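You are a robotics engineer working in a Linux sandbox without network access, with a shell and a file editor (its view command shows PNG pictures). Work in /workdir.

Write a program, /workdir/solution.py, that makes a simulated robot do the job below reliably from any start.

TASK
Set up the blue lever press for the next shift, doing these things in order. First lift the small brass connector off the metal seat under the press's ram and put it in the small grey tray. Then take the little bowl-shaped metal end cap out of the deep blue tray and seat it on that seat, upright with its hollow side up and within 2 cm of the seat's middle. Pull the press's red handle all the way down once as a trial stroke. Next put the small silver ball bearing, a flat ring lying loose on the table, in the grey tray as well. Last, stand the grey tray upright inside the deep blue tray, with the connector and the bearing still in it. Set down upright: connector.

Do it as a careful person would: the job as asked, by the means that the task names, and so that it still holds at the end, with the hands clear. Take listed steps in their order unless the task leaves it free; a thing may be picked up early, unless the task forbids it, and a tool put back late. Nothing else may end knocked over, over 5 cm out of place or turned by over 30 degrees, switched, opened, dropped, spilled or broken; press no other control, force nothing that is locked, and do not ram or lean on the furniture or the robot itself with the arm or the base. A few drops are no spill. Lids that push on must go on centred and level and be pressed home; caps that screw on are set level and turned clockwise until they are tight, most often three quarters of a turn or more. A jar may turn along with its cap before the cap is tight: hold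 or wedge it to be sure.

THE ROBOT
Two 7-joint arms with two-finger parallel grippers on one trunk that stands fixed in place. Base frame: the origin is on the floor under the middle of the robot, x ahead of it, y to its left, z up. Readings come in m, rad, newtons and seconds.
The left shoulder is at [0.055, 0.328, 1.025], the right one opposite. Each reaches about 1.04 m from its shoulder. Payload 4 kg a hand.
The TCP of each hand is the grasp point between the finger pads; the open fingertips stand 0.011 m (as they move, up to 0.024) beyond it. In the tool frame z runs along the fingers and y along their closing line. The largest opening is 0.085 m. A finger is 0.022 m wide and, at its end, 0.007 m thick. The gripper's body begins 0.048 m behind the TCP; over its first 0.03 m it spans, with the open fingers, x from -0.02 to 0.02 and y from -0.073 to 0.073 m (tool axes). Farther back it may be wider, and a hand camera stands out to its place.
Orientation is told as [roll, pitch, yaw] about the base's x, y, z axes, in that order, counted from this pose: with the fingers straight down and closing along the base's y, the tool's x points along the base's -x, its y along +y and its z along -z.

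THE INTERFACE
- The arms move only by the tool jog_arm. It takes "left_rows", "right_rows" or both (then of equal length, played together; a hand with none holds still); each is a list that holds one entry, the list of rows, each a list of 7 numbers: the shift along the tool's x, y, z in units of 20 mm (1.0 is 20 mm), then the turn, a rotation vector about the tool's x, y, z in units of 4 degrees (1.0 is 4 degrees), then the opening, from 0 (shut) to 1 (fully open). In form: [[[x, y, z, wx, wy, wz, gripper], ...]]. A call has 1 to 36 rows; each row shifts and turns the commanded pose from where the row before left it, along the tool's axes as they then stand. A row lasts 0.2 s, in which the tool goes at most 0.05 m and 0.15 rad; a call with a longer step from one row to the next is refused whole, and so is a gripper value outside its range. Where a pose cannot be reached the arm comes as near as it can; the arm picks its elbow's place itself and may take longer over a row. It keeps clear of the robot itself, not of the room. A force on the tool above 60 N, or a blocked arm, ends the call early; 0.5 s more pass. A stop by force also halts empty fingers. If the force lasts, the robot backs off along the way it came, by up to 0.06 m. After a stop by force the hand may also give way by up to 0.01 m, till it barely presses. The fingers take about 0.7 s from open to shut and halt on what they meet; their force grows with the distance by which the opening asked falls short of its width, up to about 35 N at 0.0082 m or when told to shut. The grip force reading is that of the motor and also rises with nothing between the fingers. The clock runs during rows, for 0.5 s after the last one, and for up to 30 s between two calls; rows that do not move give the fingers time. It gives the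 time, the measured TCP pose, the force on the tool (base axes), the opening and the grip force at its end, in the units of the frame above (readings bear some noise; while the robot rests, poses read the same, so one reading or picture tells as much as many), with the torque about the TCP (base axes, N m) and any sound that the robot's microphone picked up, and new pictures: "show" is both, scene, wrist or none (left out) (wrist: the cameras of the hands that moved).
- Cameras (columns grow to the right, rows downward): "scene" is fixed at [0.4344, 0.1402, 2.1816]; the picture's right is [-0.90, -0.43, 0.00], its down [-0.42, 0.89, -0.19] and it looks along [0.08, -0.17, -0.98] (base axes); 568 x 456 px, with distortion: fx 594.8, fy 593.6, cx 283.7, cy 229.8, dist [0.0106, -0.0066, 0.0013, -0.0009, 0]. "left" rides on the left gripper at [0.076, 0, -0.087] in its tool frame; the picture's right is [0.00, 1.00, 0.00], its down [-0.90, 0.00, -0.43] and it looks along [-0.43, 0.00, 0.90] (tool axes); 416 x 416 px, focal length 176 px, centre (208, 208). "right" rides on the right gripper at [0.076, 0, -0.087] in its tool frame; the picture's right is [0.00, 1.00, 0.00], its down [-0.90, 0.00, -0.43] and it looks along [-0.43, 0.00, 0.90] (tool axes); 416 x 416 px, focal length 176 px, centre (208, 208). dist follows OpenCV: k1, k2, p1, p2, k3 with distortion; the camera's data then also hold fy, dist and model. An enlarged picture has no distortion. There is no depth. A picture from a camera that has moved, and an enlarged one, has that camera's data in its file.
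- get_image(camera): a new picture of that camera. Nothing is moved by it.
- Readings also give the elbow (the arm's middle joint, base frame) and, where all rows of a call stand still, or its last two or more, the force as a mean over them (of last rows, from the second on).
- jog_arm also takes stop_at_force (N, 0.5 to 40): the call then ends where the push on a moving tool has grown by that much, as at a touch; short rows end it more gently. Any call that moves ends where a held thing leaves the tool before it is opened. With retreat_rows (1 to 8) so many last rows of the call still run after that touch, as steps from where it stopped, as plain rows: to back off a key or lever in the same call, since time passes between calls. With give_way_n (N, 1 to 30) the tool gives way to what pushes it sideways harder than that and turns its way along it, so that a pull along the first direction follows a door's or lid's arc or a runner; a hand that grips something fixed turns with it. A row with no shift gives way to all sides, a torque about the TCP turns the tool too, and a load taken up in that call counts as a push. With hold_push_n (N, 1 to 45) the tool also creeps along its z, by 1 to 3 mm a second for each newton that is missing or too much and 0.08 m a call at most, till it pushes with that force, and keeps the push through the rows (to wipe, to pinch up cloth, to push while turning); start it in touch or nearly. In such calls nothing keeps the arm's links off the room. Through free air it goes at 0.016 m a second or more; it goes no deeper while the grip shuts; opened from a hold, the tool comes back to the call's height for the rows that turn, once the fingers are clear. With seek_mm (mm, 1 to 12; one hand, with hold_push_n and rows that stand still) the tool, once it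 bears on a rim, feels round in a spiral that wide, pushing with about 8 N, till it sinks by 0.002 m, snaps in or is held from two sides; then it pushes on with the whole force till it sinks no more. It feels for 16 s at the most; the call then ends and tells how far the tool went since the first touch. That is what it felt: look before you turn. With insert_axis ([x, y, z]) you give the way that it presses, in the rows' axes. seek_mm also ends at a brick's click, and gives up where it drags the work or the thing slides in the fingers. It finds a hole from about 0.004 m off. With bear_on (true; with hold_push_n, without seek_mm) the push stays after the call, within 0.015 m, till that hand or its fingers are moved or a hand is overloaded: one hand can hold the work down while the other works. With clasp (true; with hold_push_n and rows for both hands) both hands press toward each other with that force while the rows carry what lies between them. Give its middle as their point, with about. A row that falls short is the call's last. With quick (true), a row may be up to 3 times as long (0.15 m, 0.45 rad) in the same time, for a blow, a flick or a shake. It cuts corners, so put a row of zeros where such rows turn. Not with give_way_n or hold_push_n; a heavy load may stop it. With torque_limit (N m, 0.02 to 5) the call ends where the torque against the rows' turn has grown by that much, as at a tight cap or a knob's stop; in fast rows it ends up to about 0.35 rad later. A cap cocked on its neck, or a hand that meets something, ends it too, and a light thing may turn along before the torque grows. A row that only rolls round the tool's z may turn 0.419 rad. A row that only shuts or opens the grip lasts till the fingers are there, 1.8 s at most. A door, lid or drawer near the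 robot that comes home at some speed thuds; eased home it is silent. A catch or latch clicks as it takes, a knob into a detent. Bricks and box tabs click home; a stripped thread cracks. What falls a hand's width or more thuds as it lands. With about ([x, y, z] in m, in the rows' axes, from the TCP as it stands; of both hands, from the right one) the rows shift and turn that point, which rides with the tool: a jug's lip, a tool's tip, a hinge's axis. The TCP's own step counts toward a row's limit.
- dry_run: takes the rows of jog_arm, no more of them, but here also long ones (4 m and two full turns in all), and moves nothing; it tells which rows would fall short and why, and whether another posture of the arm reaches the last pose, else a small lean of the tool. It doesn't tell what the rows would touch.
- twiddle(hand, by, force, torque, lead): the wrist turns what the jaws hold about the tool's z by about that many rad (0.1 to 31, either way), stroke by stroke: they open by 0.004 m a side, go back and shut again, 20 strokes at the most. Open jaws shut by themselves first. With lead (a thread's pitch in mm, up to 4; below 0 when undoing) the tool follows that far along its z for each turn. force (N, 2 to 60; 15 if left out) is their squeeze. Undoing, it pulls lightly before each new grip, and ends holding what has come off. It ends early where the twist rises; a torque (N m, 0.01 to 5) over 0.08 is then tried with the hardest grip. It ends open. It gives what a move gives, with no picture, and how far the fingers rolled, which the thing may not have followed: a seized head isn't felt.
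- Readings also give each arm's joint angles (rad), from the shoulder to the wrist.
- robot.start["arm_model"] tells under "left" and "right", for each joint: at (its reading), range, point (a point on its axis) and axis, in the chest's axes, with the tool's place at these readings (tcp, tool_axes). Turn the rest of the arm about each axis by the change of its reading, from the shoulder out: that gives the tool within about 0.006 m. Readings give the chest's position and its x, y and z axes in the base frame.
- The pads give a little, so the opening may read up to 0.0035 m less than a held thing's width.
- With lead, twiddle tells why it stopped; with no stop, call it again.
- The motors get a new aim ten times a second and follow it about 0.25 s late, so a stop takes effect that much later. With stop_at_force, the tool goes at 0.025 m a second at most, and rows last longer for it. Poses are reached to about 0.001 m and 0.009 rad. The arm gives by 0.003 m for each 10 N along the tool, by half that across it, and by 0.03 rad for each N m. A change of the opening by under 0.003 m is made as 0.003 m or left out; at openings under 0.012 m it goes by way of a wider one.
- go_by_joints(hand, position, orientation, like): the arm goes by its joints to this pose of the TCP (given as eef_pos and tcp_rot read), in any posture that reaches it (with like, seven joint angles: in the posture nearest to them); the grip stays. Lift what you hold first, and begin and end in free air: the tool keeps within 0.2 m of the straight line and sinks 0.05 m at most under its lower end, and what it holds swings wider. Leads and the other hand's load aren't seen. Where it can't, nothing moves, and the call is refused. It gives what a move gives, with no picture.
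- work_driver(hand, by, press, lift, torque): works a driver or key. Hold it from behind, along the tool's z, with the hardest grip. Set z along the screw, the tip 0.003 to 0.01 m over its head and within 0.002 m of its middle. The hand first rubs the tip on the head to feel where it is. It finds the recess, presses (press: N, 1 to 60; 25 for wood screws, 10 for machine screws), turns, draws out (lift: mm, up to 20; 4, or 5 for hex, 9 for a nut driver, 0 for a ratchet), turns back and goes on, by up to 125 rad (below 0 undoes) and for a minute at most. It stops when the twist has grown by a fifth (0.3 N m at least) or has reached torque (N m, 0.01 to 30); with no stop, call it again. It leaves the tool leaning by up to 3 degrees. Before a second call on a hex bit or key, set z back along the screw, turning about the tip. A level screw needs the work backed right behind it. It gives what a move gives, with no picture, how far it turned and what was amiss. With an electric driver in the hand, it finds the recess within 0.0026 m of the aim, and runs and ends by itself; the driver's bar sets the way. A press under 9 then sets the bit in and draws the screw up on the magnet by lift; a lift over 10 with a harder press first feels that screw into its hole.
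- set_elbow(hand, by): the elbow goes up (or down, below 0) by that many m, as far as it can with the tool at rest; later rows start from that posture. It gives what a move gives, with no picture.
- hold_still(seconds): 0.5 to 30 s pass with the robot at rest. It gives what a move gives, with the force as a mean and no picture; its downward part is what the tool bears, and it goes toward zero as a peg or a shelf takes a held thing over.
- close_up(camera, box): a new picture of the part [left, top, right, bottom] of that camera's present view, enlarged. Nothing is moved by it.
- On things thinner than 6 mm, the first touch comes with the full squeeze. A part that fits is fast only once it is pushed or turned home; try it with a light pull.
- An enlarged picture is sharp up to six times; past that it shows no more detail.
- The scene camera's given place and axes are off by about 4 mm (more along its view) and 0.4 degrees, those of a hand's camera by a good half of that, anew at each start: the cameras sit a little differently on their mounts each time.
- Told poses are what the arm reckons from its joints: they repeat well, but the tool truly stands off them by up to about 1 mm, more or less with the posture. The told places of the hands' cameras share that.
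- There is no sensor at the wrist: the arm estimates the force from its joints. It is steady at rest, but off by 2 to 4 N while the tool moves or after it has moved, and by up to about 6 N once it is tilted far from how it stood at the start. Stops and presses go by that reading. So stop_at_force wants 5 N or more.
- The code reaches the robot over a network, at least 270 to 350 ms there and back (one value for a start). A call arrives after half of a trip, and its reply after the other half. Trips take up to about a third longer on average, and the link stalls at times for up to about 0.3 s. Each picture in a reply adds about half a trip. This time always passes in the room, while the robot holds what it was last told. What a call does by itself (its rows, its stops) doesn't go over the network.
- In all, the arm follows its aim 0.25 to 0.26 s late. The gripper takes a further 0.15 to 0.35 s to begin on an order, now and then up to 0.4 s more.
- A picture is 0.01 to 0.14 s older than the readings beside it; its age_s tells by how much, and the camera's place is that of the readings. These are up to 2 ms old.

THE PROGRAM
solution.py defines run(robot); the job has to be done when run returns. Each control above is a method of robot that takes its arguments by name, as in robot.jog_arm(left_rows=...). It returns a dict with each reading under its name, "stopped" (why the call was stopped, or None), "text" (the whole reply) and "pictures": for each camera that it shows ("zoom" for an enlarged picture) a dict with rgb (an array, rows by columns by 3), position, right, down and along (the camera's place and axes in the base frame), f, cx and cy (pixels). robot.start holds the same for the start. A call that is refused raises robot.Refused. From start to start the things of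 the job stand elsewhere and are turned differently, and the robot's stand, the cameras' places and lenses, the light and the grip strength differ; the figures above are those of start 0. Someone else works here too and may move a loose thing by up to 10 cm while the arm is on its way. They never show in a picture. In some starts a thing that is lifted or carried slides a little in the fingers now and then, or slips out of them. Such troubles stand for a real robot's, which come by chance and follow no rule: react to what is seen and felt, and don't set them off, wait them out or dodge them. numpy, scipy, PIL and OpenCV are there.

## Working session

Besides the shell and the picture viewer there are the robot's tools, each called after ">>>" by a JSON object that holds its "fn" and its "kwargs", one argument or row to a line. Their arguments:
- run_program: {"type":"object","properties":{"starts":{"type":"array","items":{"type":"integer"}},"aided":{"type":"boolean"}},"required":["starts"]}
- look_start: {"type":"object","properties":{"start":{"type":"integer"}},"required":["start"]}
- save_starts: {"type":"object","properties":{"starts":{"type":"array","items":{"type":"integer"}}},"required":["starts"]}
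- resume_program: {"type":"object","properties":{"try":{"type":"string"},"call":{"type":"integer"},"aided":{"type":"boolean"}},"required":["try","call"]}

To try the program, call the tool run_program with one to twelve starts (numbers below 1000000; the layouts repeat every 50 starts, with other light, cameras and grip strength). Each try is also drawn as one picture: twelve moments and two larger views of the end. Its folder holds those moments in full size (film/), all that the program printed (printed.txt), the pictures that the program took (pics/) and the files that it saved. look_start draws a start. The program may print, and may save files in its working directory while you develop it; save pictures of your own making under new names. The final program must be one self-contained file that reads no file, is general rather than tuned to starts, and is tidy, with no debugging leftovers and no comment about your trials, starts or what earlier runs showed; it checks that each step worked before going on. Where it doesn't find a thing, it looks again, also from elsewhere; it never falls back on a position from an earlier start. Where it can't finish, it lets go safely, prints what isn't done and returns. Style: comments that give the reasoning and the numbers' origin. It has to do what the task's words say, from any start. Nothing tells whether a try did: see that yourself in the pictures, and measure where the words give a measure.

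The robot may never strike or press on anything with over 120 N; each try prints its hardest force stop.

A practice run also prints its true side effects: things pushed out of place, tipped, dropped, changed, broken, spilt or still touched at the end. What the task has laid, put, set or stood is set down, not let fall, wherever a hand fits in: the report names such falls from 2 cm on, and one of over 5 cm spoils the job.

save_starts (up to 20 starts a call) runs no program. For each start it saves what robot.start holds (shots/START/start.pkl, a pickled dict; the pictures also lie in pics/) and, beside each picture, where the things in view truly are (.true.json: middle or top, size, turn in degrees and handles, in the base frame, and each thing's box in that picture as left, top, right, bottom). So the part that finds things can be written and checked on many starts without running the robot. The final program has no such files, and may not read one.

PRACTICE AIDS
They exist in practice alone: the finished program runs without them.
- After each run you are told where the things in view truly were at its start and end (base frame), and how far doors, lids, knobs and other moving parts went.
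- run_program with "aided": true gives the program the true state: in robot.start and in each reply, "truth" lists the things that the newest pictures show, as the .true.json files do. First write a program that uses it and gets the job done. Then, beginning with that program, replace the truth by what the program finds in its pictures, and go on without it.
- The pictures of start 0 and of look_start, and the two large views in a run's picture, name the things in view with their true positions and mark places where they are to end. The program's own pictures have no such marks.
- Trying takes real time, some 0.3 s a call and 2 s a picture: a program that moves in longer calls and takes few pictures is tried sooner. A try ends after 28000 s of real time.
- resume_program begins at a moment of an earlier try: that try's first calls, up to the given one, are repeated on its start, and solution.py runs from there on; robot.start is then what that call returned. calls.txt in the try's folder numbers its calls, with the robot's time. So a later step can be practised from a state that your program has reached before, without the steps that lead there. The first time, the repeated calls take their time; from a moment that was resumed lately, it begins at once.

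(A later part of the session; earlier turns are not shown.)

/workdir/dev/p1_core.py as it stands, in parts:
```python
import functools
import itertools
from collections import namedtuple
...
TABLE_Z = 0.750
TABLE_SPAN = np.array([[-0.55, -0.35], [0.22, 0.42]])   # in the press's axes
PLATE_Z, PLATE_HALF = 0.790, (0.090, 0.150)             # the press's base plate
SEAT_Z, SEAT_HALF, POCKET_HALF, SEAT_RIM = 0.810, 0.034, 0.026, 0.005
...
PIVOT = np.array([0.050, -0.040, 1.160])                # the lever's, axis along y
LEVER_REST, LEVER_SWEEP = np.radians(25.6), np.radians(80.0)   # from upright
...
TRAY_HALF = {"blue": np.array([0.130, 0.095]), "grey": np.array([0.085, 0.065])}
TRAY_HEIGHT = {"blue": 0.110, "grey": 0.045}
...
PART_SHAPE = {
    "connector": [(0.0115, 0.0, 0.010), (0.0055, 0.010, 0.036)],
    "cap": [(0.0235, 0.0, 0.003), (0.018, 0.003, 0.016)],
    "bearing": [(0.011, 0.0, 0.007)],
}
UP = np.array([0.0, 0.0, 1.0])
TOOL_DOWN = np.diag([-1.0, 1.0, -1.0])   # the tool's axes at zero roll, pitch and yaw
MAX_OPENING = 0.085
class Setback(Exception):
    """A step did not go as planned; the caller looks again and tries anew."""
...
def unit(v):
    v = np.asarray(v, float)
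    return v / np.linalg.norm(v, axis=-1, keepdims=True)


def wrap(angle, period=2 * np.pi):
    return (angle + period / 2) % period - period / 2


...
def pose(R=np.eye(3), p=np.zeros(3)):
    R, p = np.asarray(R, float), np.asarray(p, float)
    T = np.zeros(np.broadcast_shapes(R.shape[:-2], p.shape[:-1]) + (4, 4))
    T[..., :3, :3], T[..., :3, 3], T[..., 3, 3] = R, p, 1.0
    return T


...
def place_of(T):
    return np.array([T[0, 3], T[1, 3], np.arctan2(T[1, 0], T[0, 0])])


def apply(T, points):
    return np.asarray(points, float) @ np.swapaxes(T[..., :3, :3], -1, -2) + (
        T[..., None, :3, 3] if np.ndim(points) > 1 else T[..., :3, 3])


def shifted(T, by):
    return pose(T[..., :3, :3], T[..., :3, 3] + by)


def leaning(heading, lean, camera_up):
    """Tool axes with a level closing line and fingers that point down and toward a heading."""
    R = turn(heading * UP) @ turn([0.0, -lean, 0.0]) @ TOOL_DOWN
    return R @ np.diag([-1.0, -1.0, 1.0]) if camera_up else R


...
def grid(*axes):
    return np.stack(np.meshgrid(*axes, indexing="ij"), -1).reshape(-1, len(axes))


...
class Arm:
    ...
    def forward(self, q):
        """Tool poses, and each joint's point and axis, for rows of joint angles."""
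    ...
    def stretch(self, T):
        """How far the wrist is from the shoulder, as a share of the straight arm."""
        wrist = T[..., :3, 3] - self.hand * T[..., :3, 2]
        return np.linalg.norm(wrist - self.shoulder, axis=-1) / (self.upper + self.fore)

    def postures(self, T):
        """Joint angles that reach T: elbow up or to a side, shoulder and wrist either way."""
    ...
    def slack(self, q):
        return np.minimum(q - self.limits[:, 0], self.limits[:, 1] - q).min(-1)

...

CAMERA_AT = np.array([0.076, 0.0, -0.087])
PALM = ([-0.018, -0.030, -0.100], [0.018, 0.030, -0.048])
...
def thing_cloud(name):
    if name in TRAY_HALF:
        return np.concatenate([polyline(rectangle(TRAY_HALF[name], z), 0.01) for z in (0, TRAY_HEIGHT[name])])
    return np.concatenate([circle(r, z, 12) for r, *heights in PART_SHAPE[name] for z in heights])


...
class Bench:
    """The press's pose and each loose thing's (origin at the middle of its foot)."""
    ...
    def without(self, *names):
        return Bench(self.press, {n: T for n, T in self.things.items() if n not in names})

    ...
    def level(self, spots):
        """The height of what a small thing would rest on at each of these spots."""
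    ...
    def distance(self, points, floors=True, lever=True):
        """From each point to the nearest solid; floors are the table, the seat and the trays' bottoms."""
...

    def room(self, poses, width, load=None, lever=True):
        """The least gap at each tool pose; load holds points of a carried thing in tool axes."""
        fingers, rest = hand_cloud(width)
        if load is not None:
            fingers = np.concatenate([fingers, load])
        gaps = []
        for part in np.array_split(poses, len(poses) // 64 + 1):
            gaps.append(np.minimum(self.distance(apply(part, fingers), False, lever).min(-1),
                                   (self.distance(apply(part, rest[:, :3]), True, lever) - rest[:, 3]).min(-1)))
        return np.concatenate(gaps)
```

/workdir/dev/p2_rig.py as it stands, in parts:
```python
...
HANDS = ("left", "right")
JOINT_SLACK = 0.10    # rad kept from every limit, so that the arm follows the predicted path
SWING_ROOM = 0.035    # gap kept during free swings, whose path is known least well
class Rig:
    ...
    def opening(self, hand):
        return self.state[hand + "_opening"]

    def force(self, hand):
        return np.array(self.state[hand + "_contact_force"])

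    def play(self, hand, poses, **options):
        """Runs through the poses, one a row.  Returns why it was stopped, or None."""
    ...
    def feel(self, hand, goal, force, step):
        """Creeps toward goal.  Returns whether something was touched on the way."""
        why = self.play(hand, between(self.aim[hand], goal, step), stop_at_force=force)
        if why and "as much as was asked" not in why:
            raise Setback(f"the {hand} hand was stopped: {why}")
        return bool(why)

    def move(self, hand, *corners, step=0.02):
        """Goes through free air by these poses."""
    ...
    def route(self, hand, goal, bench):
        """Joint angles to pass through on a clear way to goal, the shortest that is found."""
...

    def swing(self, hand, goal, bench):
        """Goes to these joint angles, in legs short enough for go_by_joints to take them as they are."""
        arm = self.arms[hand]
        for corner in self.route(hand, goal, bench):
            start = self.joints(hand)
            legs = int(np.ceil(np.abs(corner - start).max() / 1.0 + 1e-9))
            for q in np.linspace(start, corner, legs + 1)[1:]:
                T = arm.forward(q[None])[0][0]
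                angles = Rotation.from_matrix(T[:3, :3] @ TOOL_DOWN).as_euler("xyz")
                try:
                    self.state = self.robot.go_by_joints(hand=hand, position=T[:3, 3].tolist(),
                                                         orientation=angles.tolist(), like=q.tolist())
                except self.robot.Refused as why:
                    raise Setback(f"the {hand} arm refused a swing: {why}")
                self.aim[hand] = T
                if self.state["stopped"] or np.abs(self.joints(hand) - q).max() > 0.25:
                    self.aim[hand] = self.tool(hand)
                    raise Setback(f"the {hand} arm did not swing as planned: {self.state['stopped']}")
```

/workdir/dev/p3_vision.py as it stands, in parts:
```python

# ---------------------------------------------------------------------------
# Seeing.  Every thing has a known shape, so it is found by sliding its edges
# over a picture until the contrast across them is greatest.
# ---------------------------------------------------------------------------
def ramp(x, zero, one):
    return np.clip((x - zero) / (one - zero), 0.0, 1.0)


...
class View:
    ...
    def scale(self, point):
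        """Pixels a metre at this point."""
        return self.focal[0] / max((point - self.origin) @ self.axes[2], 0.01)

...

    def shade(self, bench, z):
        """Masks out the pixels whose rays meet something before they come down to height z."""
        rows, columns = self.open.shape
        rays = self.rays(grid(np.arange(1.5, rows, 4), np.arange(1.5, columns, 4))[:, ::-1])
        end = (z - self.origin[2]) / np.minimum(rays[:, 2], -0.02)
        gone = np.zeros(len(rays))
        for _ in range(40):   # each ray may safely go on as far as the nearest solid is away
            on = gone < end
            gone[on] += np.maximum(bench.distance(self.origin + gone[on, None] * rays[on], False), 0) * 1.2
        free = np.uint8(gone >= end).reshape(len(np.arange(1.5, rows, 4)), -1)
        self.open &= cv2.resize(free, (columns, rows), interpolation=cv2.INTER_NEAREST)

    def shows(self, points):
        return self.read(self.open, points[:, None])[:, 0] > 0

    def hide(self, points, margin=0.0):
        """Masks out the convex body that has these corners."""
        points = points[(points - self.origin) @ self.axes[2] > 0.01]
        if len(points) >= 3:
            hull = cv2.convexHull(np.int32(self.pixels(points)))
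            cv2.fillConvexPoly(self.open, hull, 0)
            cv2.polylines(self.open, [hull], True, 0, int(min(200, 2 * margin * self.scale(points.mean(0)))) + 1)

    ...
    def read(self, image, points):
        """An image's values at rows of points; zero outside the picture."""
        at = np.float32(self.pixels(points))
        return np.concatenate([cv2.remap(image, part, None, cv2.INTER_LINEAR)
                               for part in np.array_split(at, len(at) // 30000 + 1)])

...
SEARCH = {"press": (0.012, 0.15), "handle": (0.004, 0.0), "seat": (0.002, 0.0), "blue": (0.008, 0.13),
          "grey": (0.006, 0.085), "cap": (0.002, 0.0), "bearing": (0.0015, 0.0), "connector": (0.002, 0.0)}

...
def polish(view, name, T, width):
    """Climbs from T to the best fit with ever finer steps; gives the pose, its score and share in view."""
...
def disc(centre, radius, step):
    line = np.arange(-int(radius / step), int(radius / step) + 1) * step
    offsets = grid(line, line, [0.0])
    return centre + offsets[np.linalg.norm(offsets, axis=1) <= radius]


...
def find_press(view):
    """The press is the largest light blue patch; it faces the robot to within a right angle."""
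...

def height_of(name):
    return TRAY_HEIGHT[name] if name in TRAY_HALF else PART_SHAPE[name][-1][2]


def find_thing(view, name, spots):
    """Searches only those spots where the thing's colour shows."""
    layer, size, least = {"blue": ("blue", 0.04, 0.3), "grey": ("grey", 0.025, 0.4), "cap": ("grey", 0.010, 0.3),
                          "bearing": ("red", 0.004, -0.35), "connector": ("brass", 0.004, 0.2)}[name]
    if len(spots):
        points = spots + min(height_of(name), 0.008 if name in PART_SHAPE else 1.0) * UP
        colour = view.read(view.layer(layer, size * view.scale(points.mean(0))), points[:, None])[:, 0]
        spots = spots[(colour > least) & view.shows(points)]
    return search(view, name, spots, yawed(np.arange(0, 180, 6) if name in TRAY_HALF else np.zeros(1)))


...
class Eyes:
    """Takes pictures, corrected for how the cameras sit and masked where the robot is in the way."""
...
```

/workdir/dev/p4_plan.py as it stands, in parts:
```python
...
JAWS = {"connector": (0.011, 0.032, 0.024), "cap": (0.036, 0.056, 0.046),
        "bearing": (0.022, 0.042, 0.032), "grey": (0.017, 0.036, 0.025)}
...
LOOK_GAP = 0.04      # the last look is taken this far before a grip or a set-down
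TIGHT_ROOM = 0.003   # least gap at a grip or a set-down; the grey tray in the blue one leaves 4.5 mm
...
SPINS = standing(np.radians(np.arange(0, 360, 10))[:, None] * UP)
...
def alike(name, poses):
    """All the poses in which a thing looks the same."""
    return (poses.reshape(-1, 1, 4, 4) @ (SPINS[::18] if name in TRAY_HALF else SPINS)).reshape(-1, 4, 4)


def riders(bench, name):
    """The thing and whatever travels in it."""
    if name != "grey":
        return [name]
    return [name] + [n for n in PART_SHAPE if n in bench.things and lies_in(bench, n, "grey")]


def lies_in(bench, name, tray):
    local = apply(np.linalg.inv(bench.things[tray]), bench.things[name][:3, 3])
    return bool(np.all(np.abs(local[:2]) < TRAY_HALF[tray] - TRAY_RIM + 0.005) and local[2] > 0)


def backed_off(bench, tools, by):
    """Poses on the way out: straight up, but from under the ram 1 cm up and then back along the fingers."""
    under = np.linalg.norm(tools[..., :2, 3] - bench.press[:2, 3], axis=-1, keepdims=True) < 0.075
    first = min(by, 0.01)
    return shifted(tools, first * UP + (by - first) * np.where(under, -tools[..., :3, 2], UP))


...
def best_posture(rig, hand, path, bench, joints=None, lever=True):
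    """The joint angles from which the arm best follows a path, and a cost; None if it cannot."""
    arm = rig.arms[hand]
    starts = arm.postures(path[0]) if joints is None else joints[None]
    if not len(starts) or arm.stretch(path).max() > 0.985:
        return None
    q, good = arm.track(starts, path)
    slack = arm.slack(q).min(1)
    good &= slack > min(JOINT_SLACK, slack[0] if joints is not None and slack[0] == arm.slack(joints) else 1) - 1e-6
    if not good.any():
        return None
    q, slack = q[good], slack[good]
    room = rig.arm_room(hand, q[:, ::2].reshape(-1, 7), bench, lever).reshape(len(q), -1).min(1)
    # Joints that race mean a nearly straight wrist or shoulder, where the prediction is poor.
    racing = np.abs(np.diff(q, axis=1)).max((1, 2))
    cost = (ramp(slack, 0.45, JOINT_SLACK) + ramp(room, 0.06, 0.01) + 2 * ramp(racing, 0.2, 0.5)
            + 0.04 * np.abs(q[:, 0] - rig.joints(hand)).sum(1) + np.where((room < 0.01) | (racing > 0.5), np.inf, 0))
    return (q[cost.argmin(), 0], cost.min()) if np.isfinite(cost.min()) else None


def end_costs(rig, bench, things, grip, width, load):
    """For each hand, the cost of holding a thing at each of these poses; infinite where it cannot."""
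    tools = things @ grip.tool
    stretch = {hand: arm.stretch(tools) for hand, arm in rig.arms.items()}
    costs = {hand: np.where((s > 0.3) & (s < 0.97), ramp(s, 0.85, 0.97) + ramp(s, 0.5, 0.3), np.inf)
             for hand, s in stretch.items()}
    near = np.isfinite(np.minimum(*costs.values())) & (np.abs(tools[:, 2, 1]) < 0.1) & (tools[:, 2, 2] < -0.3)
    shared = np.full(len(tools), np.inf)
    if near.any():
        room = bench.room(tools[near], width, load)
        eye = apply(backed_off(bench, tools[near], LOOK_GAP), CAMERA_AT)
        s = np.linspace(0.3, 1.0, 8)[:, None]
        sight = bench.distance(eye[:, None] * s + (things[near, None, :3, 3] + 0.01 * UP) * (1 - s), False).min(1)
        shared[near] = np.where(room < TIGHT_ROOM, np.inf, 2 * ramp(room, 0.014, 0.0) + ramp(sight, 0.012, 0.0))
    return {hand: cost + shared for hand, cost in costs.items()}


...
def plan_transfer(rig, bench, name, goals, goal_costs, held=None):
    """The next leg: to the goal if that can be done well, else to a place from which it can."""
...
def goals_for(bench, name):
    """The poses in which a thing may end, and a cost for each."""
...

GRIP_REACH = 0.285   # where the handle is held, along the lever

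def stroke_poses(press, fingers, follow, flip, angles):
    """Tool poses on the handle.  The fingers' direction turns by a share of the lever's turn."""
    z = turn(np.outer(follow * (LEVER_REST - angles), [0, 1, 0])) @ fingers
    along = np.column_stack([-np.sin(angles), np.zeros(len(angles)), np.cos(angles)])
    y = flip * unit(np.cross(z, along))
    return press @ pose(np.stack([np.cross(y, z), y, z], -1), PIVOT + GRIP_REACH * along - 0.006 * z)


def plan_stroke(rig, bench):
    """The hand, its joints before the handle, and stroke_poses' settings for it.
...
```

```bash
cd /workdir/dev && python - <<'EOF'
s=open('p1_core.py').read()
s=s.replace("import functools\n","import copy\nimport functools\n")
s=s.replace("CAMERA_AT = np.array([0.076, 0.0, -0.087])","CAMERA_AT, CAMERA_ALONG = np.array([0.076, 0.0, -0.087]), np.array([-0.43, 0.0, 0.90])")
open('p1_core.py','w').write(s)

s=open('p2_rig.py').read()
a=s.index("    def swing(self")
s=s[:a]+'''    def swing(self, hand, corners):
        """Goes by these joint angles, in legs short enough for go_by_joints to take them as they are."""
        for corner in corners:
            start = self.joints(hand)
            legs = int(np.ceil(np.abs(corner - start).max() / 1.0 + 1e-9))
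            for q in np.linspace(start, corner, legs + 1)[1:]:
                T = self.arms[hand].forward(q[None])[0][0]
                angles = Rotation.from_matrix(T[:3, :3] @ TOOL_DOWN).as_euler("xyz")
                try:
                    self.state = self.robot.go_by_joints(hand=hand, position=T[:3, 3].tolist(),
                                                         orientation=angles.tolist(), like=q.tolist())
                except self.robot.Refused as why:
                    raise Setback(f"the {hand} arm refused a swing: {why}")
                self.aim[hand] = T
                if self.state["stopped"] or np.abs(self.joints(hand) - q).max() > 0.25:
                    self.aim[hand] = self.tool(hand)
                    raise Setback(f"the {hand} arm did not swing as planned: {self.state['stopped']}")

    def park(self, hand, bench):
        if np.abs(self.joints(hand) - self.parked[hand]).max() > 0.3:
            self.swing(hand, self.route(hand, self.parked[hand], bench))

    def go(self, hand, goal, bench):
        """Only one arm is over the table at a time."""
        self.park(HANDS[1 - HANDS.index(hand)], bench)
        self.swing(hand, self.route(hand, goal, bench))
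'''
open('p2_rig.py','w').write(s)

s=open('p3_vision.py').read()
s=s.replace('''    def shade(self, bench, z):
        """Masks out the pixels whose rays meet something before they come down to height z."""''','''    def down_to(self, z, bench):
        """This view without the pixels whose rays meet something before they come down to height z."""''')
s=s.replace('''        self.open &= cv2.resize(free, (columns, rows), interpolation=cv2.INTER_NEAREST)

    def shows(self, points):
        return self.read(self.open, points[:, None])[:, 0] > 0
''','''        view = copy.copy(self)
        view.open = self.open & cv2.resize(free, (columns, rows), interpolation=cv2.INTER_NEAREST)
        return view

    def shows(self, points, margin=0.0):
        """Which points are in plain view, together with this much round them."""
        size = 2 * int(margin * self.scale(points.mean(0))) + 1
        inner = cv2.erode(self.open, np.ones((size, size), np.uint8), borderValue=0)
        return self.read(inner, points[:, None])[:, 0] > 0
''')
s=s.replace("points = spots + min(height_of(name), 0.008 if name in PART_SHAPE else 1.0) * UP","points = spots + height_of(name) / 2 * UP")
s=s.replace("        spots = spots[(colour > least) & view.shows(points)]","        spots = spots[colour > least]")
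s=s.replace('''def height_of(name):
    return TRAY_HEIGHT[name] if name in TRAY_HALF else PART_SHAPE[name][-1][2]


''','')
open('p3_vision.py','w').write(s)

s=open('p1_core.py').read()
s=s.replace('''

# ---------------------------------------------------------------------------
# Where everything stands''','''

def height_of(name):
    return thing_cloud(name)[:, 2].max()


def radius_of(name):
    return np.linalg.norm(thing_cloud(name)[:, :2], axis=1).max()


# ---------------------------------------------------------------------------
# Where everything stands''')
s=s.replace('''    def room(self, poses''','''    def sight(self, eyes, points):
        """How narrowly the line of sight from each eye to its point misses everything."""
        s = np.linspace(0.2, 1.0, 12)[:, None]
        return self.distance(eyes[:, None] * s + (points[..., None, :] + 0.01 * UP) * (1 - s), False).min(1)

    def room(self, poses''')
open('p1_core.py','w').write(s)

s=open('p4_plan.py').read()
s=s.replace('''        eye = apply(backed_off(bench, tools[near], LOOK_GAP), CAMERA_AT)
        s = np.linspace(0.3, 1.0, 8)[:, None]
        sight = bench.distance(eye[:, None] * s + (things[near, None, :3, 3] + 0.01 * UP) * (1 - s), False).min(1)
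''','''        sight = bench.sight(apply(backed_off(bench, tools[near], LOOK_GAP), CAMERA_AT), things[near, :3, 3])
''')
s=s.replace('''    arm = rig.arms[hand]
    starts = arm.postures(path[0]) if joints is None else joints[None]
''','''    arm = rig.arms[hand]
    starts = arm.postures(path[0]) if joints is None else joints[None]
    least = JOINT_SLACK if joints is None else min(JOINT_SLACK, arm.slack(joints) / 2)
''')
s=s.replace("    good &= slack > min(JOINT_SLACK, slack[0] if joints is not None and slack[0] == arm.slack(joints) else 1) - 1e-6","    good &= slack > least")
s=s.replace('''GRIP_REACH =''','''def plan_peek(rig, bench, point):
    """The hand and joint angles from which a hand's camera best sees a point."""
    turns = np.concatenate([SPINS @ pose(leaning(0.0, lean, True)) for lean in np.radians([0, 25, 45, 60])])
    tools = np.concatenate([pose(p=point) @ turns @ pose(p=-CAMERA_AT - far * CAMERA_ALONG) for far in (0.26, 0.34)])
    eyes = apply(tools, CAMERA_AT)
    cost = (3 * ramp(bench.sight(eyes, point), 0.04, 0.0) + 2 * np.linalg.norm(eyes - point, axis=1)
            - unit(eyes - point)[:, 2] + np.where(bench.room(tools, MAX_OPENING) > 0.055, 0.0, np.inf))
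    options = [(cost[i] + ramp(stretch, 0.85, 0.97) + 0.1 * np.linalg.norm(rig.tool(hand)[:3, 3] - point), hand, i)
               for hand, arm in rig.arms.items() for i, stretch in enumerate(arm.stretch(tools))
               if 0.4 < stretch < 0.97 and np.isfinite(cost[i])]
    best = None
    for cost, hand, i in sorted(options)[:40]:
        posture = best_posture(rig, hand, tools[[i, i]], bench)
        if posture and (best is None or cost + posture[1] < best[0]):
            best = (cost + posture[1], hand, posture[0])
    if best is None:
        raise Setback("no place to look from was found")
    return best[1:]


GRIP_REACH =''')
open('p4_plan.py','w').write(s)
EOF
cat > p5_job.py <<'EOF'


# ---------------------------------------------------------------------------
# The job.
# ---------------------------------------------------------------------------
# The least score at which a fit counts as the thing.
SURE = {"press": 0.4, "seat": 0.25, "handle": 0.35, "blue": 0.42, "grey": 0.35,
        "cap": 0.28, "bearing": 0.28, "connector": 0.3}
HOME = {"connector": "grey", "bearing": "grey", "grey": "blue", "cap": "seat"}
MOVED_BY = 0.12      # someone may move a thing by 10 cm
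CAP_CENTRED = 0.0018   # the ram, 22 mm thick, has to pass into the cap's hollow of 26 mm


class Job:
    def __init__(self, robot):
        self.rig = Rig(robot)
        self.eyes = Eyes(self.rig)
        self.bench = None
        self.held = None       # (name, hand, grip) while something is carried
        self.stroked = False

    # ----- looking ---------------------------------------------------------
    def record(self, name, T):
        """Notes a new pose; what lies in a tray has gone along with it."""
        if name in self.bench.things:
            before = self.bench.things[name]
            if name in TRAY_HALF:
                T = max(alike(name, T), key=lambda same: same[:3, 0] @ before[:3, 0])
                for rider in riders(self.bench, name)[1:]:
                    self.bench.things[rider] = T @ np.linalg.inv(before) @ self.bench.things[rider]
        self.bench.things[name] = T

    def fit(self, view, name, spots):
        """Looks for a thing standing at any of these spots, and records it if it is there."""
        clear = self.bench.without(*riders(self.bench, name))
        spots = np.column_stack([spots[:, :2], clear.level(spots[:, :2])])
        fits = []
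        for part in (spots[spots[:, 2] < PLATE_Z], spots[spots[:, 2] >= PLATE_Z]):
            if len(part):
                fits.append(find_thing(view.down_to(part[:, 2].max() + height_of(name), clear), name, part))
        T, score, _ = max(fits, key=lambda fit: fit[1])
        if score < SURE[name]:
            return False
        # A round part is given the press's turn, so that grips square to the press are among those tried.
        self.record(name, T if name in TRAY_HALF else pose(self.bench.press[:3, :3], T[:3, 3]))
        return True

    def view(self, camera, centre=None, radius=0.0):
        view = self.eyes.view(camera, centre, radius)
        if self.held:
            name, hand, grip = self.held
            view.hide(apply(self.rig.tool(hand) @ np.linalg.inv(grip.tool), thing_cloud(name)), 0.002)
        return view

    def see(self, camera, name, reach):
        """Whether a thing is seen within reach of its place on record."""
        place = self.bench.things[name][:3, 3]
        view = self.view(camera, place + height_of(name) / 2 * UP, reach + radius_of(name) + 0.008)
        return self.fit(view, name, disc(place, reach, SEARCH[name][0]))

    def see_seat(self, hand, reach):
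        """Corrects the press's place by a near look at the seat.  Returns the correction."""
        press = self.bench.press
        view = self.view(hand, press[:3, 3] + SEAT_Z * UP, reach + 0.05).down_to(SEAT_Z + SEAT_RIM, self.bench)
        T, score, _ = search(view, "seat", disc(press[:3, 3], reach, SEARCH["seat"][0]), [pose(press[:3, :3])])
        if score < SURE["seat"]:
            raise Setback("the seat was not seen")
        self.bench.press = T
        return T[:3, 3] - press[:3, 3]

    def peek(self, point):
        hand, joints = plan_peek(self.rig, self.bench, point)
        self.rig.go(hand, joints, self.bench)
        self.rig.grip(hand, MAX_OPENING)
        return hand

    def hunt(self, name, near):
        """Searches the whole table, with the scene camera first and a hand's where that cannot see."""
        for hand in HANDS:
            self.rig.park(hand, self.bench)
        clear = self.bench.without(*riders(self.bench, name))
        spots = apply(clear.press, grid(*(np.arange(a, b, SEARCH[name][0]) for a, b in TABLE_SPAN.T), [0.0]))
        spots[:, 2] = clear.level(spots[:, :2])
        whole = self.view("scene")
        if name in TRAY_HALF:
            if self.fit(whole, name, spots):
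                return
        else:   # too small to be sure of in the whole picture, which only says where to begin
            spots = spots[clear.distance(spots + 0.006 * UP, False) > 0.005]
            hint = find_thing(whole.down_to(TABLE_Z + 0.02, clear), name, spots)[0]
            near = near if near is not None or hint is None else hint[:3, 3]
        near = spots.mean(0) if near is None else near
        from_above = whole.down_to(TABLE_Z + 0.02, clear).shows(spots) & (name in PART_SHAPE)
        unseen = np.ones(len(spots), bool)
        for _ in range(24):
            spot = spots[(np.linalg.norm(spots - near, axis=1) + 0.3 * ~from_above + 9 * ~unseen).argmin()]
            apart = np.linalg.norm(spots - spot, axis=1)
            if from_above[apart.argmin()]:
                view = self.view("scene", spot, 0.16)
                from_above &= apart > 0.14
            else:
                view = self.view(self.peek(spot))
                unseen &= apart > 0.04
            if self.fit(view, name, spots[apart < 0.2]):
                return
            unseen &= ~(view.down_to(TABLE_Z + 0.02, clear).shows(spots, 0.015) & (apart < 0.2))
            if not unseen.any():
                break
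        raise Setback(f"the {name} was not found")

    def check_trays(self):
        """Whether the scene camera shows that a tray has been moved; its record is then put right."""
        whole, moved = self.view("scene"), False
        for name in [n for n in TRAY_HALF if n in self.bench.things]:
            before = self.bench.things[name]
            clear = self.bench.without(*riders(self.bench, name))
            T, score, seen = polish(whole.down_to(before[2, 3] + height_of(name), clear), name, before, 0.004)
            if seen > 0.5 and (score < SURE[name] or np.linalg.norm(T[:3, 3] - before[:3, 3]) > 0.008):
                moved |= self.fit(whole, name, disc(before[:3, 3], MOVED_BY, SEARCH[name][0]))
        return moved

    def survey(self):
        for hand in HANDS:   # this leads away from the table, so it needs no knowledge of it
            self.rig.swing(hand, [self.rig.parked[hand]])
        press, score, _ = find_press(self.view("scene"))
        if score < SURE["press"]:
            raise Setback("the press was not found")
        self.bench = Bench(press)
        for name in TRAY_HALF:
            self.hunt(name, None)
        # The scene camera may be 15 mm off, but alike for all things: the seat tells by how much.
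        seat = press[:3, 3] + SEAT_Z * UP
        hand = self.peek(seat)
        shift = self.see_seat(hand, 0.03)
        self.eyes.scene_shift += shift
        self.bench.things = {name: shifted(T, shift) for name, T in self.bench.things.items()}
        self.bench.things["connector"] = pose(p=seat + shift)
        if not self.see(hand, "connector", 0.03):
            self.hunt("connector", seat)

    def find(self, name):
        """Makes sure of where a thing is now."""
        near = self.bench.things.get(name, self.bench.things["blue"] if name == "cap" else None)
        if name in self.bench.things and self.see("scene", name, 0.015):
            return
        self.hunt(name, None if near is None else near[:3, 3])

    def follow(self, hand, name):
        """Looks at a thing from the hand.  Returns the small correction to its pose on record."""
        if name == "seat":
            return pose(p=self.see_seat(hand, 0.008))
        before = self.bench.things[name]
        if not (self.see(hand, name, 0.015) or self.see(hand, name, MOVED_BY)):
            self.doubted.add(name)
            raise Setback(f"the {name} is not where it was")
        change = self.bench.things[name] @ np.linalg.inv(before)
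        outline = apply(before, thing_cloud(name))
        if np.linalg.norm(apply(change, outline) - outline, axis=1).max() > 0.015:
            raise Setback(f"the {name} has been moved")
        return change

    def in_hand(self):
        """The grip as the hand's camera sees it, since the thing may have shifted between the fingers."""
        name, hand, grip = self.held
        tool = self.rig.tool(hand)
        guess = tool @ np.linalg.inv(grip.tool)
        view = self.eyes.view(hand, guess[:3, 3], radius_of(name) + 0.012)
        T, score, _ = search(view, name, disc(guess[:3, 3], 0.010, SEARCH[name][0]), [pose(guess[:3, :3])])
        return np.linalg.inv(T) @ tool if score > SURE[name] else grip.tool

    def at_home(self, name):
        T = self.bench.things[name]
        if name == "cap":
            return np.linalg.norm(T[:3, 3] - self.bench.press[:3, 3] - SEAT_Z * UP) < CAP_CENTRED
        return lies_in(self.bench, name, HOME[name])

    # ----- handling --------------------------------------------------------
    def holds(self, hand, name):
        # The pads give, so the opening reads up to 3.5 mm less than the thing's width.
        return -0.0045 < self.rig.opening(hand) - JAWS[name][0] < 0.003

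    def take(self, name, leg):
        rig, hand, tool = self.rig, leg.hand, leg.approach[-1]
        rig.grip(hand, JAWS[name][1])
        rig.go(hand, leg.joints, self.bench)
        if self.check_trays():
            raise Setback("a tray has been moved")
        for gap in (LOOK_GAP, 0.0):
            tool = self.follow(hand, name) @ tool
            around = self.bench if name == "grey" else self.bench.without(name)
            if around.room(tool[None], JAWS[name][1])[0] < TIGHT_ROOM / 2:
                raise Setback(f"the grip on the {name} is too cramped")
            if gap:
                rig.move(hand, backed_off(self.bench, tool, gap), step=0.012)
        rig.move(hand, backed_off(self.bench, tool, 0.01), step=0.008)
        if rig.feel(hand, tool, 8, 0.003) and np.linalg.norm(rig.tool(hand)[:3, 3] - tool[:3, 3]) > 0.003:
            raise Setback(f"the fingers met something on the way to the {name}")
        rig.grip(hand, 0.0)
        if not self.holds(hand, name):
            self.doubted.add(name)
            raise Setback(f"the grip on the {name} missed")
        self.held = (name, hand, leg.grip)
        rig.move(hand, backed_off(self.bench, rig.aim[hand], 0.01), step=0.004)

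    def put(self, name, leg):
        rig, hand, tool = self.rig, leg.hand, leg.carry[-1]
        goal = tool @ np.linalg.inv(leg.grip.tool)
        rig.move(hand, *leg.carry[1:-2], step=0.015)
        if self.check_trays():
            raise Setback("a tray has been moved")
        tight = leg.final and name in ("cap", "grey")
        if leg.final:
            goal = self.follow(hand, HOME[name]) @ goal
        tool = goal @ (self.in_hand() if tight else leg.grip.tool)
        if name == "cap" and leg.final:   # once more from just above the seat's rim
            rig.move(hand, backed_off(self.bench, tool, 0.01), step=0.008)
            goal = self.follow(hand, "seat") @ goal
            tool = goal @ self.in_hand() @ np.linalg.inv(rig.tool(hand)) @ rig.aim[hand]
        above = backed_off(self.bench, tool, 0.01)
        rig.move(hand, shifted(above, (rig.aim[hand][2, 3] - above[2, 3]) * UP))
        # The force reading wanders by a few newtons, so a touch counts only when it comes twice.
        for goal_now, step in ((above, 0.005), (shifted(tool, -0.002 * UP), 0.0015)):
            if rig.feel(hand, goal_now, 6, step) and (rig.aim[hand][2, 3] < tool[2, 3] + 0.001
                                                       or rig.feel(hand, goal_now, 6, 0.0015)):
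                break
        if rig.tool(hand)[2, 3] > tool[2, 3] + 0.012:
            raise Setback(f"something is in the way of the {name}")
        if not self.holds(hand, name):
            raise Setback(f"the {name} slipped")
        rig.grip(hand, JAWS[name][2])
        self.held = None
        self.record(name, goal)
        drift = rig.aim[hand][:3, 3] - leg.carry[-1][:3, 3]
        rig.move(hand, *[shifted(T, drift) for T in leg.retreat], step=0.012)
        rig.grip(hand, 0.07)   # so that the camera sees past the fingers
        if name == "cap" and leg.final:
            self.follow(hand, "seat")
        self.follow(hand, name)

    def withdraw(self):
        """After a setback: notes whether the load is lost, and brings the hands out into the open."""
        rig = self.rig
        if self.held and not self.holds(self.held[1], self.held[0]):
            name, hand, grip = self.held
            under = apply(rig.tool(hand), np.linalg.inv(grip.tool)[:3, 3])
            self.record(name, pose(self.bench.things[name][:3, :3], [*under[:2], TABLE_Z]))
            self.doubted.update(riders(self.bench, name))
            self.held = None
        for hand in HANDS:
            if self.held and self.held[1] == hand:
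                continue
            if rig.asked[hand] == 0.0:
                rig.grip(hand, rig.opening(hand) + 0.01)
            poses = np.array([backed_off(self.bench, rig.aim[hand], by) for by in np.arange(0, 0.2, 0.01)])
            free = np.flatnonzero(self.bench.room(poses, rig.asked[hand]) > SWING_ROOM)
            if len(free) and free[0]:
                rig.move(hand, poses[1], poses[free[0]], step=0.012)

    def bring(self, name, only_nearer=False):
        """Brings a thing home, in as many legs and with as many fresh starts as it takes."""
        for _ in range(12):
            try:
                for doubted in [n for n in ("blue", "grey", *PART_SHAPE) if n in self.doubted and not self.held]:
                    self.find(doubted)
                    self.doubted.discard(doubted)
                if not self.held and self.at_home(name):
                    return
                leg = plan_transfer(self.rig, self.bench.without("cap") if only_nearer else self.bench, name,
                                    *goals_for(self.bench, name), self.held and self.held[1:])
                if only_nearer and leg.final and not self.held:
                    return
                if not self.held:
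                    self.take(name, leg)
                self.put(name, leg)
            except Setback as why:
                print(f"{name}: {why}; looking again")
                self.withdraw()
        raise Setback(f"the {name} could not be brought to its place")

    def stroke(self):
        rig = self.rig
        hand, joints, style = plan_stroke(rig, self.bench)

        def arc(*degrees):
            return stroke_poses(self.bench.press, *style, LEVER_REST + np.radians(np.arange(*degrees)))

        def swept():
            x, _, z = apply(np.linalg.inv(self.bench.press) @ rig.tool(hand), 0.006 * UP) - PIVOT
            return np.degrees(np.arctan2(-x, z) - LEVER_REST)

        rig.grip(hand, MAX_OPENING)
        rig.go(hand, joints, self.bench)
        rest = arc(0, 1)[0]
        rig.move(hand, rest, step=0.012)
        try:
            if not 0.02 < rig.grip(hand, 0.0) < 0.034:
                raise Setback("the grip on the handle missed")
            # The ram reaches the height of the cap's rim at 73 degrees; from 68 on the hand feels for the stop.
            why = rig.play(hand, arc(2, 69, 2)) or rig.play(hand, arc(68.5, 86, 0.5), stop_at_force=20)
            reached = swept()
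            print("stroke", reached, why, rig.force(hand), rig.opening(hand))
            self.stroked = reached > np.degrees(LEVER_SWEEP) - 2 and rig.opening(hand) > 0.02
        finally:
            # The lever is sprung: it is led back up, not let fly.
            if rig.opening(hand) > 0.02:
                rig.play(hand, arc(0, max(swept(), 0.1), 2.5)[::-1])
            rig.grip(hand, MAX_OPENING)
            rig.move(hand, rig.aim[hand] @ pose(p=-0.10 * UP), step=0.012)
        if not self.stroked:
            raise Setback("the handle did not go all the way down")

    def work(self):
        self.doubted = {"cap", "bearing"}
        self.survey()
        self.bring("grey", only_nearer=True)
        self.bring("connector")
        self.bring("cap")
        self.stroke()
        self.bring("bearing")
        self.bring("grey")
        for hand in HANDS:
            self.rig.park(hand, self.bench)


def run(robot):
    Job(robot).work()
EOF
python - <<'EOF'
s=open('/workdir/dev/p4_plan.py').read()
a=s.index("def riders"); b=s.index("def lies_in")
s=s[:a]+'''def riders(bench, name):
    """The thing and whatever lies in it."""
    if name not in TRAY_HALF or name not in bench.things:
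        return [name]
    return [name] + [n for n in bench.things if n not in (name, "blue") and lies_in(bench, n, name)]


'''+s[b:]
open('/workdir/dev/p4_plan.py','w').write(s)
EOF
cat > x_debug.py <<'EOF'


# ======================= development hooks (not part of the final file) =======================
import pickle, time, traceback
np.set_printoptions(precision=4, suppress=True, linewidth=200)
_D = dict(truth={}, n=0, t=0, cam='', t0=time.time())
_NAMES = {'hose connector': 'connector', 'end cap': 'cap', 'ball bearing': 'bearing', 'ball bearing tray': 'grey',
          'end cap tray': 'blue', 'lever press nest': 'seat', 'lever press handle': 'handle'}
class _Spy:
    def __init__(s, r): s.r = r; s.start = r.start; s.Refused = r.Refused; s.note(r.start)
    def note(s, out):
        _D['t'] = out.get('t', _D['t'])
        if out.get('pictures'):
            _D['truth'] = {_NAMES[t['name']]: t for t in out.get('truth') or [] if t['name'] in _NAMES}
    def __getattr__(s, k):
        def f(**kw):
            out = getattr(s.r, k)(**kw); s.note(out); _D['n'] += 1
            if 'camera' in kw: _D['cam'] = kw['camera'] + ('z' if 'box' in kw else '')
            else:
                h = kw.get('hand') or ('left' if 'left_rows' in kw else 'right')
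                extra = [l for l in out['text'].split('\n') if not l.startswith(('t:', 'left_', 'right_', 'chest')) and 'allow a turn' not in l and l.strip()]
                if extra or 'stop_at_force' in kw:
                    print('   #%d t%.0f %s %s' % (_D['n'], _D['t'], k, h), out[h + '_eef_pos'], 'F', out[h + '_contact_force'], 'op', out[h + '_opening'], ' '.join(extra)[:150])
            return out
        return f
_search = search
_LOG = []
def search(view, name, spots, turns, tries=4):
    T, sc, seen = _search(view, name, spots, turns, tries)
    t = _D['truth'].get('seat' if name == 'press' else name); e = ''
    if t and T is not None:
        p = np.array(t.get('centre', t.get('top')))
        e = 'err %5.1f %5.1f' % tuple((T[:2, 3] - p[:2]) * 1e3)
        if name in TRAY_HALF: e += ' yaw %.1f' % np.degrees(wrap(place_of(T)[2] - np.radians(t['yaw']), np.pi))
        if t.get('tilt'): e += ' TILT %s' % t['tilt']
        if 'foot_top_z' in t: e += ' dz %.0f' % ((T[2, 3] - t['foot_top_z'][0]) * 1e3)
    print('   #%d t%.0f see %-9s %-6s s%.2f v%.2f' % (_D['n'], _D['t'], name, _D['cam'], sc, seen), None if T is None else T[:3, 3], e)
    v = copy.copy(view); v.layers = {}; v.rgb = cv2.imencode('.png', np.uint8(view.rgb))[1]; v.open = cv2.imencode('.png', view.open)[1]
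    _LOG.append(dict(n=_D['n'], cam=_D['cam'], name=name, view=v.__dict__, T=T, score=sc, seen=seen, truth=_D['truth'],
                     centre=spots.mean(0) if len(spots) else None, nspots=len(spots)))
    return T, sc, seen
def _wrap(cls, name):
    g = getattr(cls, name)
    def f(self, *a, **k):
        d = ''
        if a and isinstance(a[-1], Leg):
            L = a[-1]; R = L.grip.tool
            d = '%s %s lean %.0f%s cost %.1f final %s' % (a[0], L.hand, np.degrees(np.arccos(min(1, -R[2, 2]))), 'u' if R[2, 0] > 1e-3 else 'd', L.cost, L.final)
        elif a: d = str(a[0])
        print('#%d t%.0f [%.0fs] %s %s' % (_D['n'], _D['t'], time.time() - _D['t0'], name, d))
        return g(self, *a, **k)
    setattr(cls, name, f)
for _n in ('take', 'put', 'stroke', 'hunt', 'peek', 'withdraw'): _wrap(Job, _n)
_grip = Rig.grip
def _g(self, hand, width):
    o = _grip(self, hand, width)
    if width == 0: print('   #%d shut: %.4f' % (_D['n'], o), self.force(hand))
    return o
Rig.grip = _g
_einit = Eyes.__init__
def _e(self, rig): _einit(self, rig); print('mount', self.mount)
Eyes.__init__ = _e
_run = run
def run(robot):
    try: _run(_Spy(robot))
    except Exception: print(traceback.format_exc())
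    finally: pickle.dump(_LOG, open('log.pkl', 'wb'))
    print('END #%d t%.0f [%.0fs]' % (_D['n'], _D['t'], time.time() - _D['t0']))
EOF
cat > mk.sh <<'EOF'
#!/bin/bash
cd /workdir/dev
if [ "$1" = final ]; then cat p[0-9]_*.py > ../solution.py; else cat p[0-9]_*.py x_debug.py > ../solution.py; fi
python -c "import ast;ast.parse(open('/workdir/solution.py').read())" && wc -l ../solution.py
EOF
chmod +x mk.sh; ./mk.sh
```

```text
1598 ../solution.py
```

>>> {"fn": "run_program", "kwargs": {
  "starts": [0],
  "aided": true
}}

```text
start 0: the program ran to its end; ended at 253 s after 117 calls; force stops 0; side effects: none; picture: runs/007_start0/film.png
truly, at the start (base frame, m): hose connector middle [0.888, -0.017, 0.828], turned 18.0 degrees; ball bearing tray inside top [0.617, 0.227, 0.757], turned 17.0 degrees; end cap middle [0.513, -0.244, 0.765], turned 92.0 degrees; lever press nest top [0.88, -0.02, 0.81], turned -90.0 degrees; lever press handle middle [0.857, -0.06, 1.313], turned to -0.0 degrees (shut 0.0, open 80.0); ball bearing middle [0.55, 0.1, 0.753], turned 9.0 degrees; ball bearing tray middle [0.617, 0.227, 0.772], turned 17.0 degrees; end cap tray inside top [0.485, -0.244, 0.757], turned 94.0 degrees; end cap tray middle [0.485, -0.244, 0.805], turned 94.0 degrees
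truly, at the end (base frame, m): hose connector middle [0.623, 0.207, 0.775], turned -23.0 degrees; ball bearing tray inside top [0.617, 0.227, 0.757], turned 17.0 degrees; end cap middle [0.88, -0.02, 0.894], turned 105.0 degrees; lever press nest top [0.88, -0.02, 0.81], turned -90.0 degrees; lever press handle middle [0.857, -0.06, 1.313], turned to -0.0 degrees (shut 0.0, open 80.0); ball bearing middle [0.55, 0.1, 0.753], turned 9.0 degrees; ball bearing tray middle [0.617, 0.227, 0.772], turned 17.0 degrees; end cap tray inside top [0.485, -0.244, 0.757], turned 94.0 degrees; lever press ram middle [0.88, -0.02, 1.054], slid to 0.0 (shut 0.0, open 0.08)
truly, parts that move: lever press handle turns from 0 (shut) to 80 (open) degrees: -0 at the start, -0 to 76.3 on the way, -0 at the end; lever press ram slides from 0 (shut) to 80 (open) mm: -0 at the start, -0 to 76.3 on the way, 0 at the end
181 jog_arm right [0.603, -0.012, 0.7785] F [0.6, 3.5, 2.2] op 0.0564 
   #86 shut: 0.0370 [-0.2  3.2  4.6]
#87 t184 [264s] put cap right lean 55u cost 1.0 final True
   #90 t190 see seat      rightz s0.56 v0.41 [ 0.8812 -0.0193  0.    ] err   1.2   0.7
   #91 t190 see cap       rightz s0.39 v0.79 [ 0.8581 -0.0233  0.837 ] err   0.1   0.7 TILT 1 dz 4
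   #93 t194 see seat      rightz s0.38 v0.28 [ 0.8807 -0.018   0.    ] err   0.7   2.0
   #94 t194 see cap       rightz s0.31 v0.75 [ 0.8811 -0.0182  0.8203] err   0.1   0.8 TILT 1 dz 4
   #96 t197 jog_arm right [0.8717, -0.0209, 0.8489] F [-0.4, 3.3, 1.2] op 0.0363 
   #97 t200 jog_arm right [0.8716, -0.0207, 0.8433] F [1.5, 2.2, 1.9] op 0.0363 stopped in row 9 (right hand): the force on the tool changed by as much as was asked; the commanded pose now lies on the row's line, as far along as t
   #98 t202 jog_arm right [0.8716, -0.021, 0.8434] F [0.4, 3.0, 2.4] op 0.0363 stopped in row 5 (right hand): the force on the tool changed by as much as was asked; the commanded pose now lies on the row's line, as far along as t
   #102 t207 see seat      rightz s0.68 v0.82 [ 0.8818 -0.0192  0.    ] err   1.8   0.8
   #103 t207 see cap       rightz s0.25 v1.00 [ 0.8769 -0.0197  0.81  ] err  -4.1   0.3 dz 0
   #104 t207 see cap       rightz s0.16 v0.69 [ 0.7781 -0.0341  0.75  ] err -102.9 -14.1 dz -60
   #104 t207 see cap       rightz s0.41 v1.00 [ 0.8834 -0.0184  0.81  ] err   2.4   1.6 dz 0
#104 t207 [304s] stroke 
   #111 shut: 0.0271 [-0.9  0.5  3.8]
   #113 t240 jog_arm right [0.6492, -0.0651, 1.0996] F [-0.5, 0.7, 8.7] op 0.0281 heard: thud stopped in row 25 (right hand): the force on the tool changed by as much as was asked; the commanded pose now lies on the row's line, as f
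stroke 76.26744654523898 stopped in row 25 (right hand): the force on the tool changed by as much as was asked; the commanded pose now lies on the row's line, as far along as the tool got [-0.5  0.7  8.7] 0.0281
Traceback (most recent call last):
  File "solution.py", line 1595, in run
    try: _run(_Spy(robot))
         ~~~~^^^^^^^^^^^^^
  File "solution.py", line 1530, in run
    Job(robot).work()
    ~~~~~~~~~~~~~~~^^
  File "solution.py", line 1522, in work
    self.stroke()
    ~~~~~~~~~~~^^
  File "solution.py", line 1581, in f
    return g(self, *a, **k)
  File "solution.py", line 1514, in stroke
    raise Setback("the handle did not go all the way down")
<run_path>.Setback: the handle did not go all the way down

END #117 t253 [364s]
```

```bash
cd /workdir && cut -c1-200 runs/007_start0/printed.txt | head -80; wc -l dev/p*.py; ls runs/007_start0/film
```

```text
mount {'left': array([0.0026, 0.0017, 0.0007]), 'right': array([ 0.001 , -0.0025,  0.0015])}
   #7 t11 see press     scene  s0.66 v1.00 [ 0.8904 -0.0217  0.    ] err  10.4  -1.7
#7 t11 [15s] hunt blue
   #8 t11 see blue      scene  s0.74 v1.00 [ 0.4955 -0.2486  0.75  ] 
   #8 t11 see blue      scene  s0.00 v0.00 None 
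#8 t11 [19s] hunt grey
   #9 t11 see grey      scene  s0.65 v1.00 [0.6264 0.2234 0.75  ] err   9.4  -3.6 yaw 0.2 dz 0
   #9 t11 see grey      scene  s0.18 v0.56 [ 0.9133 -0.0071  0.81  ] err 296.3 -234.1 yaw -86.8 dz 60
#9 t11 [29s] peek [ 0.8904 -0.0217  0.81  ]
   #13 t30 see seat      rightz s0.65 v1.00 [ 0.8822 -0.0195  0.    ] err   2.2   0.5
   #14 t30 see connector rightz s0.29 v1.00 [ 0.8884 -0.0162  0.81  ] err   0.4   0.8 dz 0
#14 t30 [45s] hunt connector
   #17 t38 see connector scene  s0.58 v1.00 [0.5515 0.0984 0.75  ] err -336.5 115.4 dz -60
   #18 t38 see connector scenez s0.00 v0.00 None 
   #18 t38 see connector scenez s0.54 v0.83 [ 0.8929 -0.0183  0.81  ] err   4.9  -1.3 dz 0
#18 t38 [55s] hunt cap
   #19 t38 see cap       scene  s0.44 v1.00 [ 0.516  -0.2452  0.757 ] err   3.0  -1.2 dz 0
   #20 t38 see cap       scenez s0.59 v1.00 [ 0.5162 -0.2454  0.757 ] err   3.2  -1.4 dz 0
#20 t38 [60s] hunt bearing
   #21 t38 see bearing   scene  s0.28 v1.00 [0.5526 0.0973 0.75  ] err   2.6  -2.7 dz 0
   #22 t38 see bearing   scenez s0.74 v1.00 [0.5518 0.0981 0.75  ] err   1.8  -1.9 dz 0
#22 t38 [64s] take connector left lean 60u cost 2.7 final True
   #30 t62 see connector leftz  s0.21 v1.00 [ 0.8943 -0.0221  0.81  ] err   6.3  -5.1 dz 0
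   #31 t62 see connector leftz  s0.00 v0.00 None 
   #31 t62 see connector leftz  s0.41 v1.00 [ 0.8893 -0.0197  0.81  ] err   1.3  -2.7 dz 0
   #33 t66 see connector leftz  s0.27 v1.00 [ 0.8925 -0.0203  0.81  ] err   4.5  -3.3 dz 0
   #34 t66 see connector leftz  s0.00 v0.00 None 
   #34 t66 see connector leftz  s0.44 v1.00 [ 0.8913 -0.0189  0.81  ] err   3.3  -1.9 dz 0
   #36 t71 jog_arm left [0.885, -0.0158, 0.8438] F [0.8, -0.6, -0.3] op 0.032 
   #37 shut: 0.0112 [-0.4 -1.5 -1.4]
#38 t74 [99s] put connector left lean 60u cost 2.7 final True
   #41 t80 see grey      leftz  s0.58 v0.35 [0.6185 0.2265 0.75  ] err   1.5  -0.5 yaw -0.3 dz 0
   #43 t86 jog_arm left [0.6231, 0.2118, 0.8002] F [0.8, -1.8, 0.8] op 0.0112 
   #44 t88 jog_arm left [0.623, 0.2116, 0.791] F [0.4, -2.2, 5.6] op 0.0112 
   #48 t95 see connector leftz  s0.48 v1.00 [0.6236 0.2066 0.757 ] err   0.6  -0.4 dz 0
connector: the connector has been moved; looking again
#48 t95 [132s] withdraw 
#48 t95 [133s] take cap right lean 10u cost 4.0 final False
   #59 t128 see cap       rightz s0.55 v1.00 [ 0.5152 -0.2422  0.757 ] err   2.2   1.8 dz 0
   #61 t131 see cap       rightz s0.56 v1.00 [ 0.5143 -0.242   0.757 ] err   1.3   2.0 dz 0
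   #63 t135 jog_arm right [0.512, -0.2431, 0.7877] F [0.8, 2.3, 0.0] op 0.0561 
   #64 shut: 0.0373 [0.3 1.8 1.9]
#65 t139 [183s] put cap right lean 10u cost 4.0 final False
   #70 t152 jog_arm right [0.6111, -0.0135, 0.7904] F [1.4, 0.9, -0.2] op 0.0373 
   #71 t155 jog_arm right [0.612, -0.0127, 0.7825] F [0.9, 2.0, 4.3] op 0.0373 
   #75 t161 see cap       rightz s0.51 v1.00 [ 0.6138 -0.0096  0.75  ] err   0.8   1.4 dz 0
cap: the cap has been moved; looking again
#75 t161 [224s] withdraw 
#75 t161 [224s] take cap right lean 55u cost 1.0 final True
   #81 t174 see cap       rightz s0.57 v1.00 [ 0.614  -0.0106  0.75  ] err   1.0   0.4 dz 0
   #83 t177 see cap       rightz s0.56 v1.00 [ 0.6136 -0.0101  0.75  ] err   0.6   0.9 dz 0
   #85 t181 jog_arm right [0.603, -0.012, 0.7785] F [0.6, 3.5, 2.2] op 0.0564 
   #86 shut: 0.0370 [-0.2  3.2  4.6]
#87 t184 [264s] put cap right lean 55u cost 1.0 final True
   #90 t190 see seat      rightz s0.56 v0.41 [ 0.8812 -0.0193  0.    ] err   1.2   0.7
   #91 t190 see cap       rightz s0.39 v0.79 [ 0.8581 -0.0233  0.837 ] err   0.1   0.7 TILT 1 dz 4
   #93 t194 see seat      rightz s0.38 v0.28 [ 0.8807 -0.018   0.    ] err   0.7   2.0
   #94 t194 see cap       rightz s0.31 v0.75 [ 0.8811 -0.0182  0.8203] err   0.1   0.8 TILT 1 dz 4
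   #96 t197 jog_arm right [0.8717, -0.0209, 0.8489] F [-0.4, 3.3, 1.2] op 0.0363 
   #97 t200 jog_arm right [0.8716, -0.0207, 0.8433] F [1.5, 2.2, 1.9] op 0.0363 stopped in row 9 (right hand): the force on the tool changed by as much as was asked; the commanded pose now lies on the
   #98 t202 jog_arm right [0.8716, -0.021, 0.8434] F [0.4, 3.0, 2.4] op 0.0363 stopped in row 5 (right hand): the force on the tool changed by as much as was asked; the commanded pose now lies on the 
   #102 t207 see seat      rightz s0.68 v0.82 [ 0.8818 -0.0192  0.    ] err   1.8   0.8
   #103 t207 see cap       rightz s0.25 v1.00 [ 0.8769 -0.0197  0.81  ] err  -4.1   0.3 dz 0
   #104 t207 see cap       rightz s0.16 v0.69 [ 0.7781 -0.0341  0.75  ] err -102.9 -14.1 dz -60
   #104 t207 see cap       rightz s0.41 v1.00 [ 0.8834 -0.0184  0.81  ] err   2.4   1.6 dz 0
#104 t207 [304s] stroke 
   #111 shut: 0.0271 [-0.9  0.5  3.8]
   #113 t240 jog_arm right [0.6492, -0.0651, 1.0996] F [-0.5, 0.7, 8.7] op 0.0281 heard: thud stopped in row 25 (right hand): the force on the tool changed by as much as was asked; the commanded pose 
stroke 76.26744654523898 stopped in row 25 (right hand): the force on the tool changed by as much as was asked; the commanded pose now lies on the row's line, as far along as the tool got [-0.5  0.7  
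Traceback (most recent call last):
  File "solution.py", line 1595, in run
    try: _run(_Spy(robot))
         ~~~~^^^^^^^^^^^^^
  File "solution.py", line 1530, in run
    Job(robot).work()
    ~~~~~~~~~~~~~~~^^
  File "solution.py", line 1522, in work
    self.stroke()
    ~~~~~~~~~~~^^
  File "solution.py", line 1581, in f
  401 dev/p1_core.py
00_0s.png
01_13s.png
02_38s.png
03_43s.png
04_63s.png
05_80s.png
06_108s.png
07_128s.png
08_157s.png
09_183s.png
10_227s.png
11_253s.png
```

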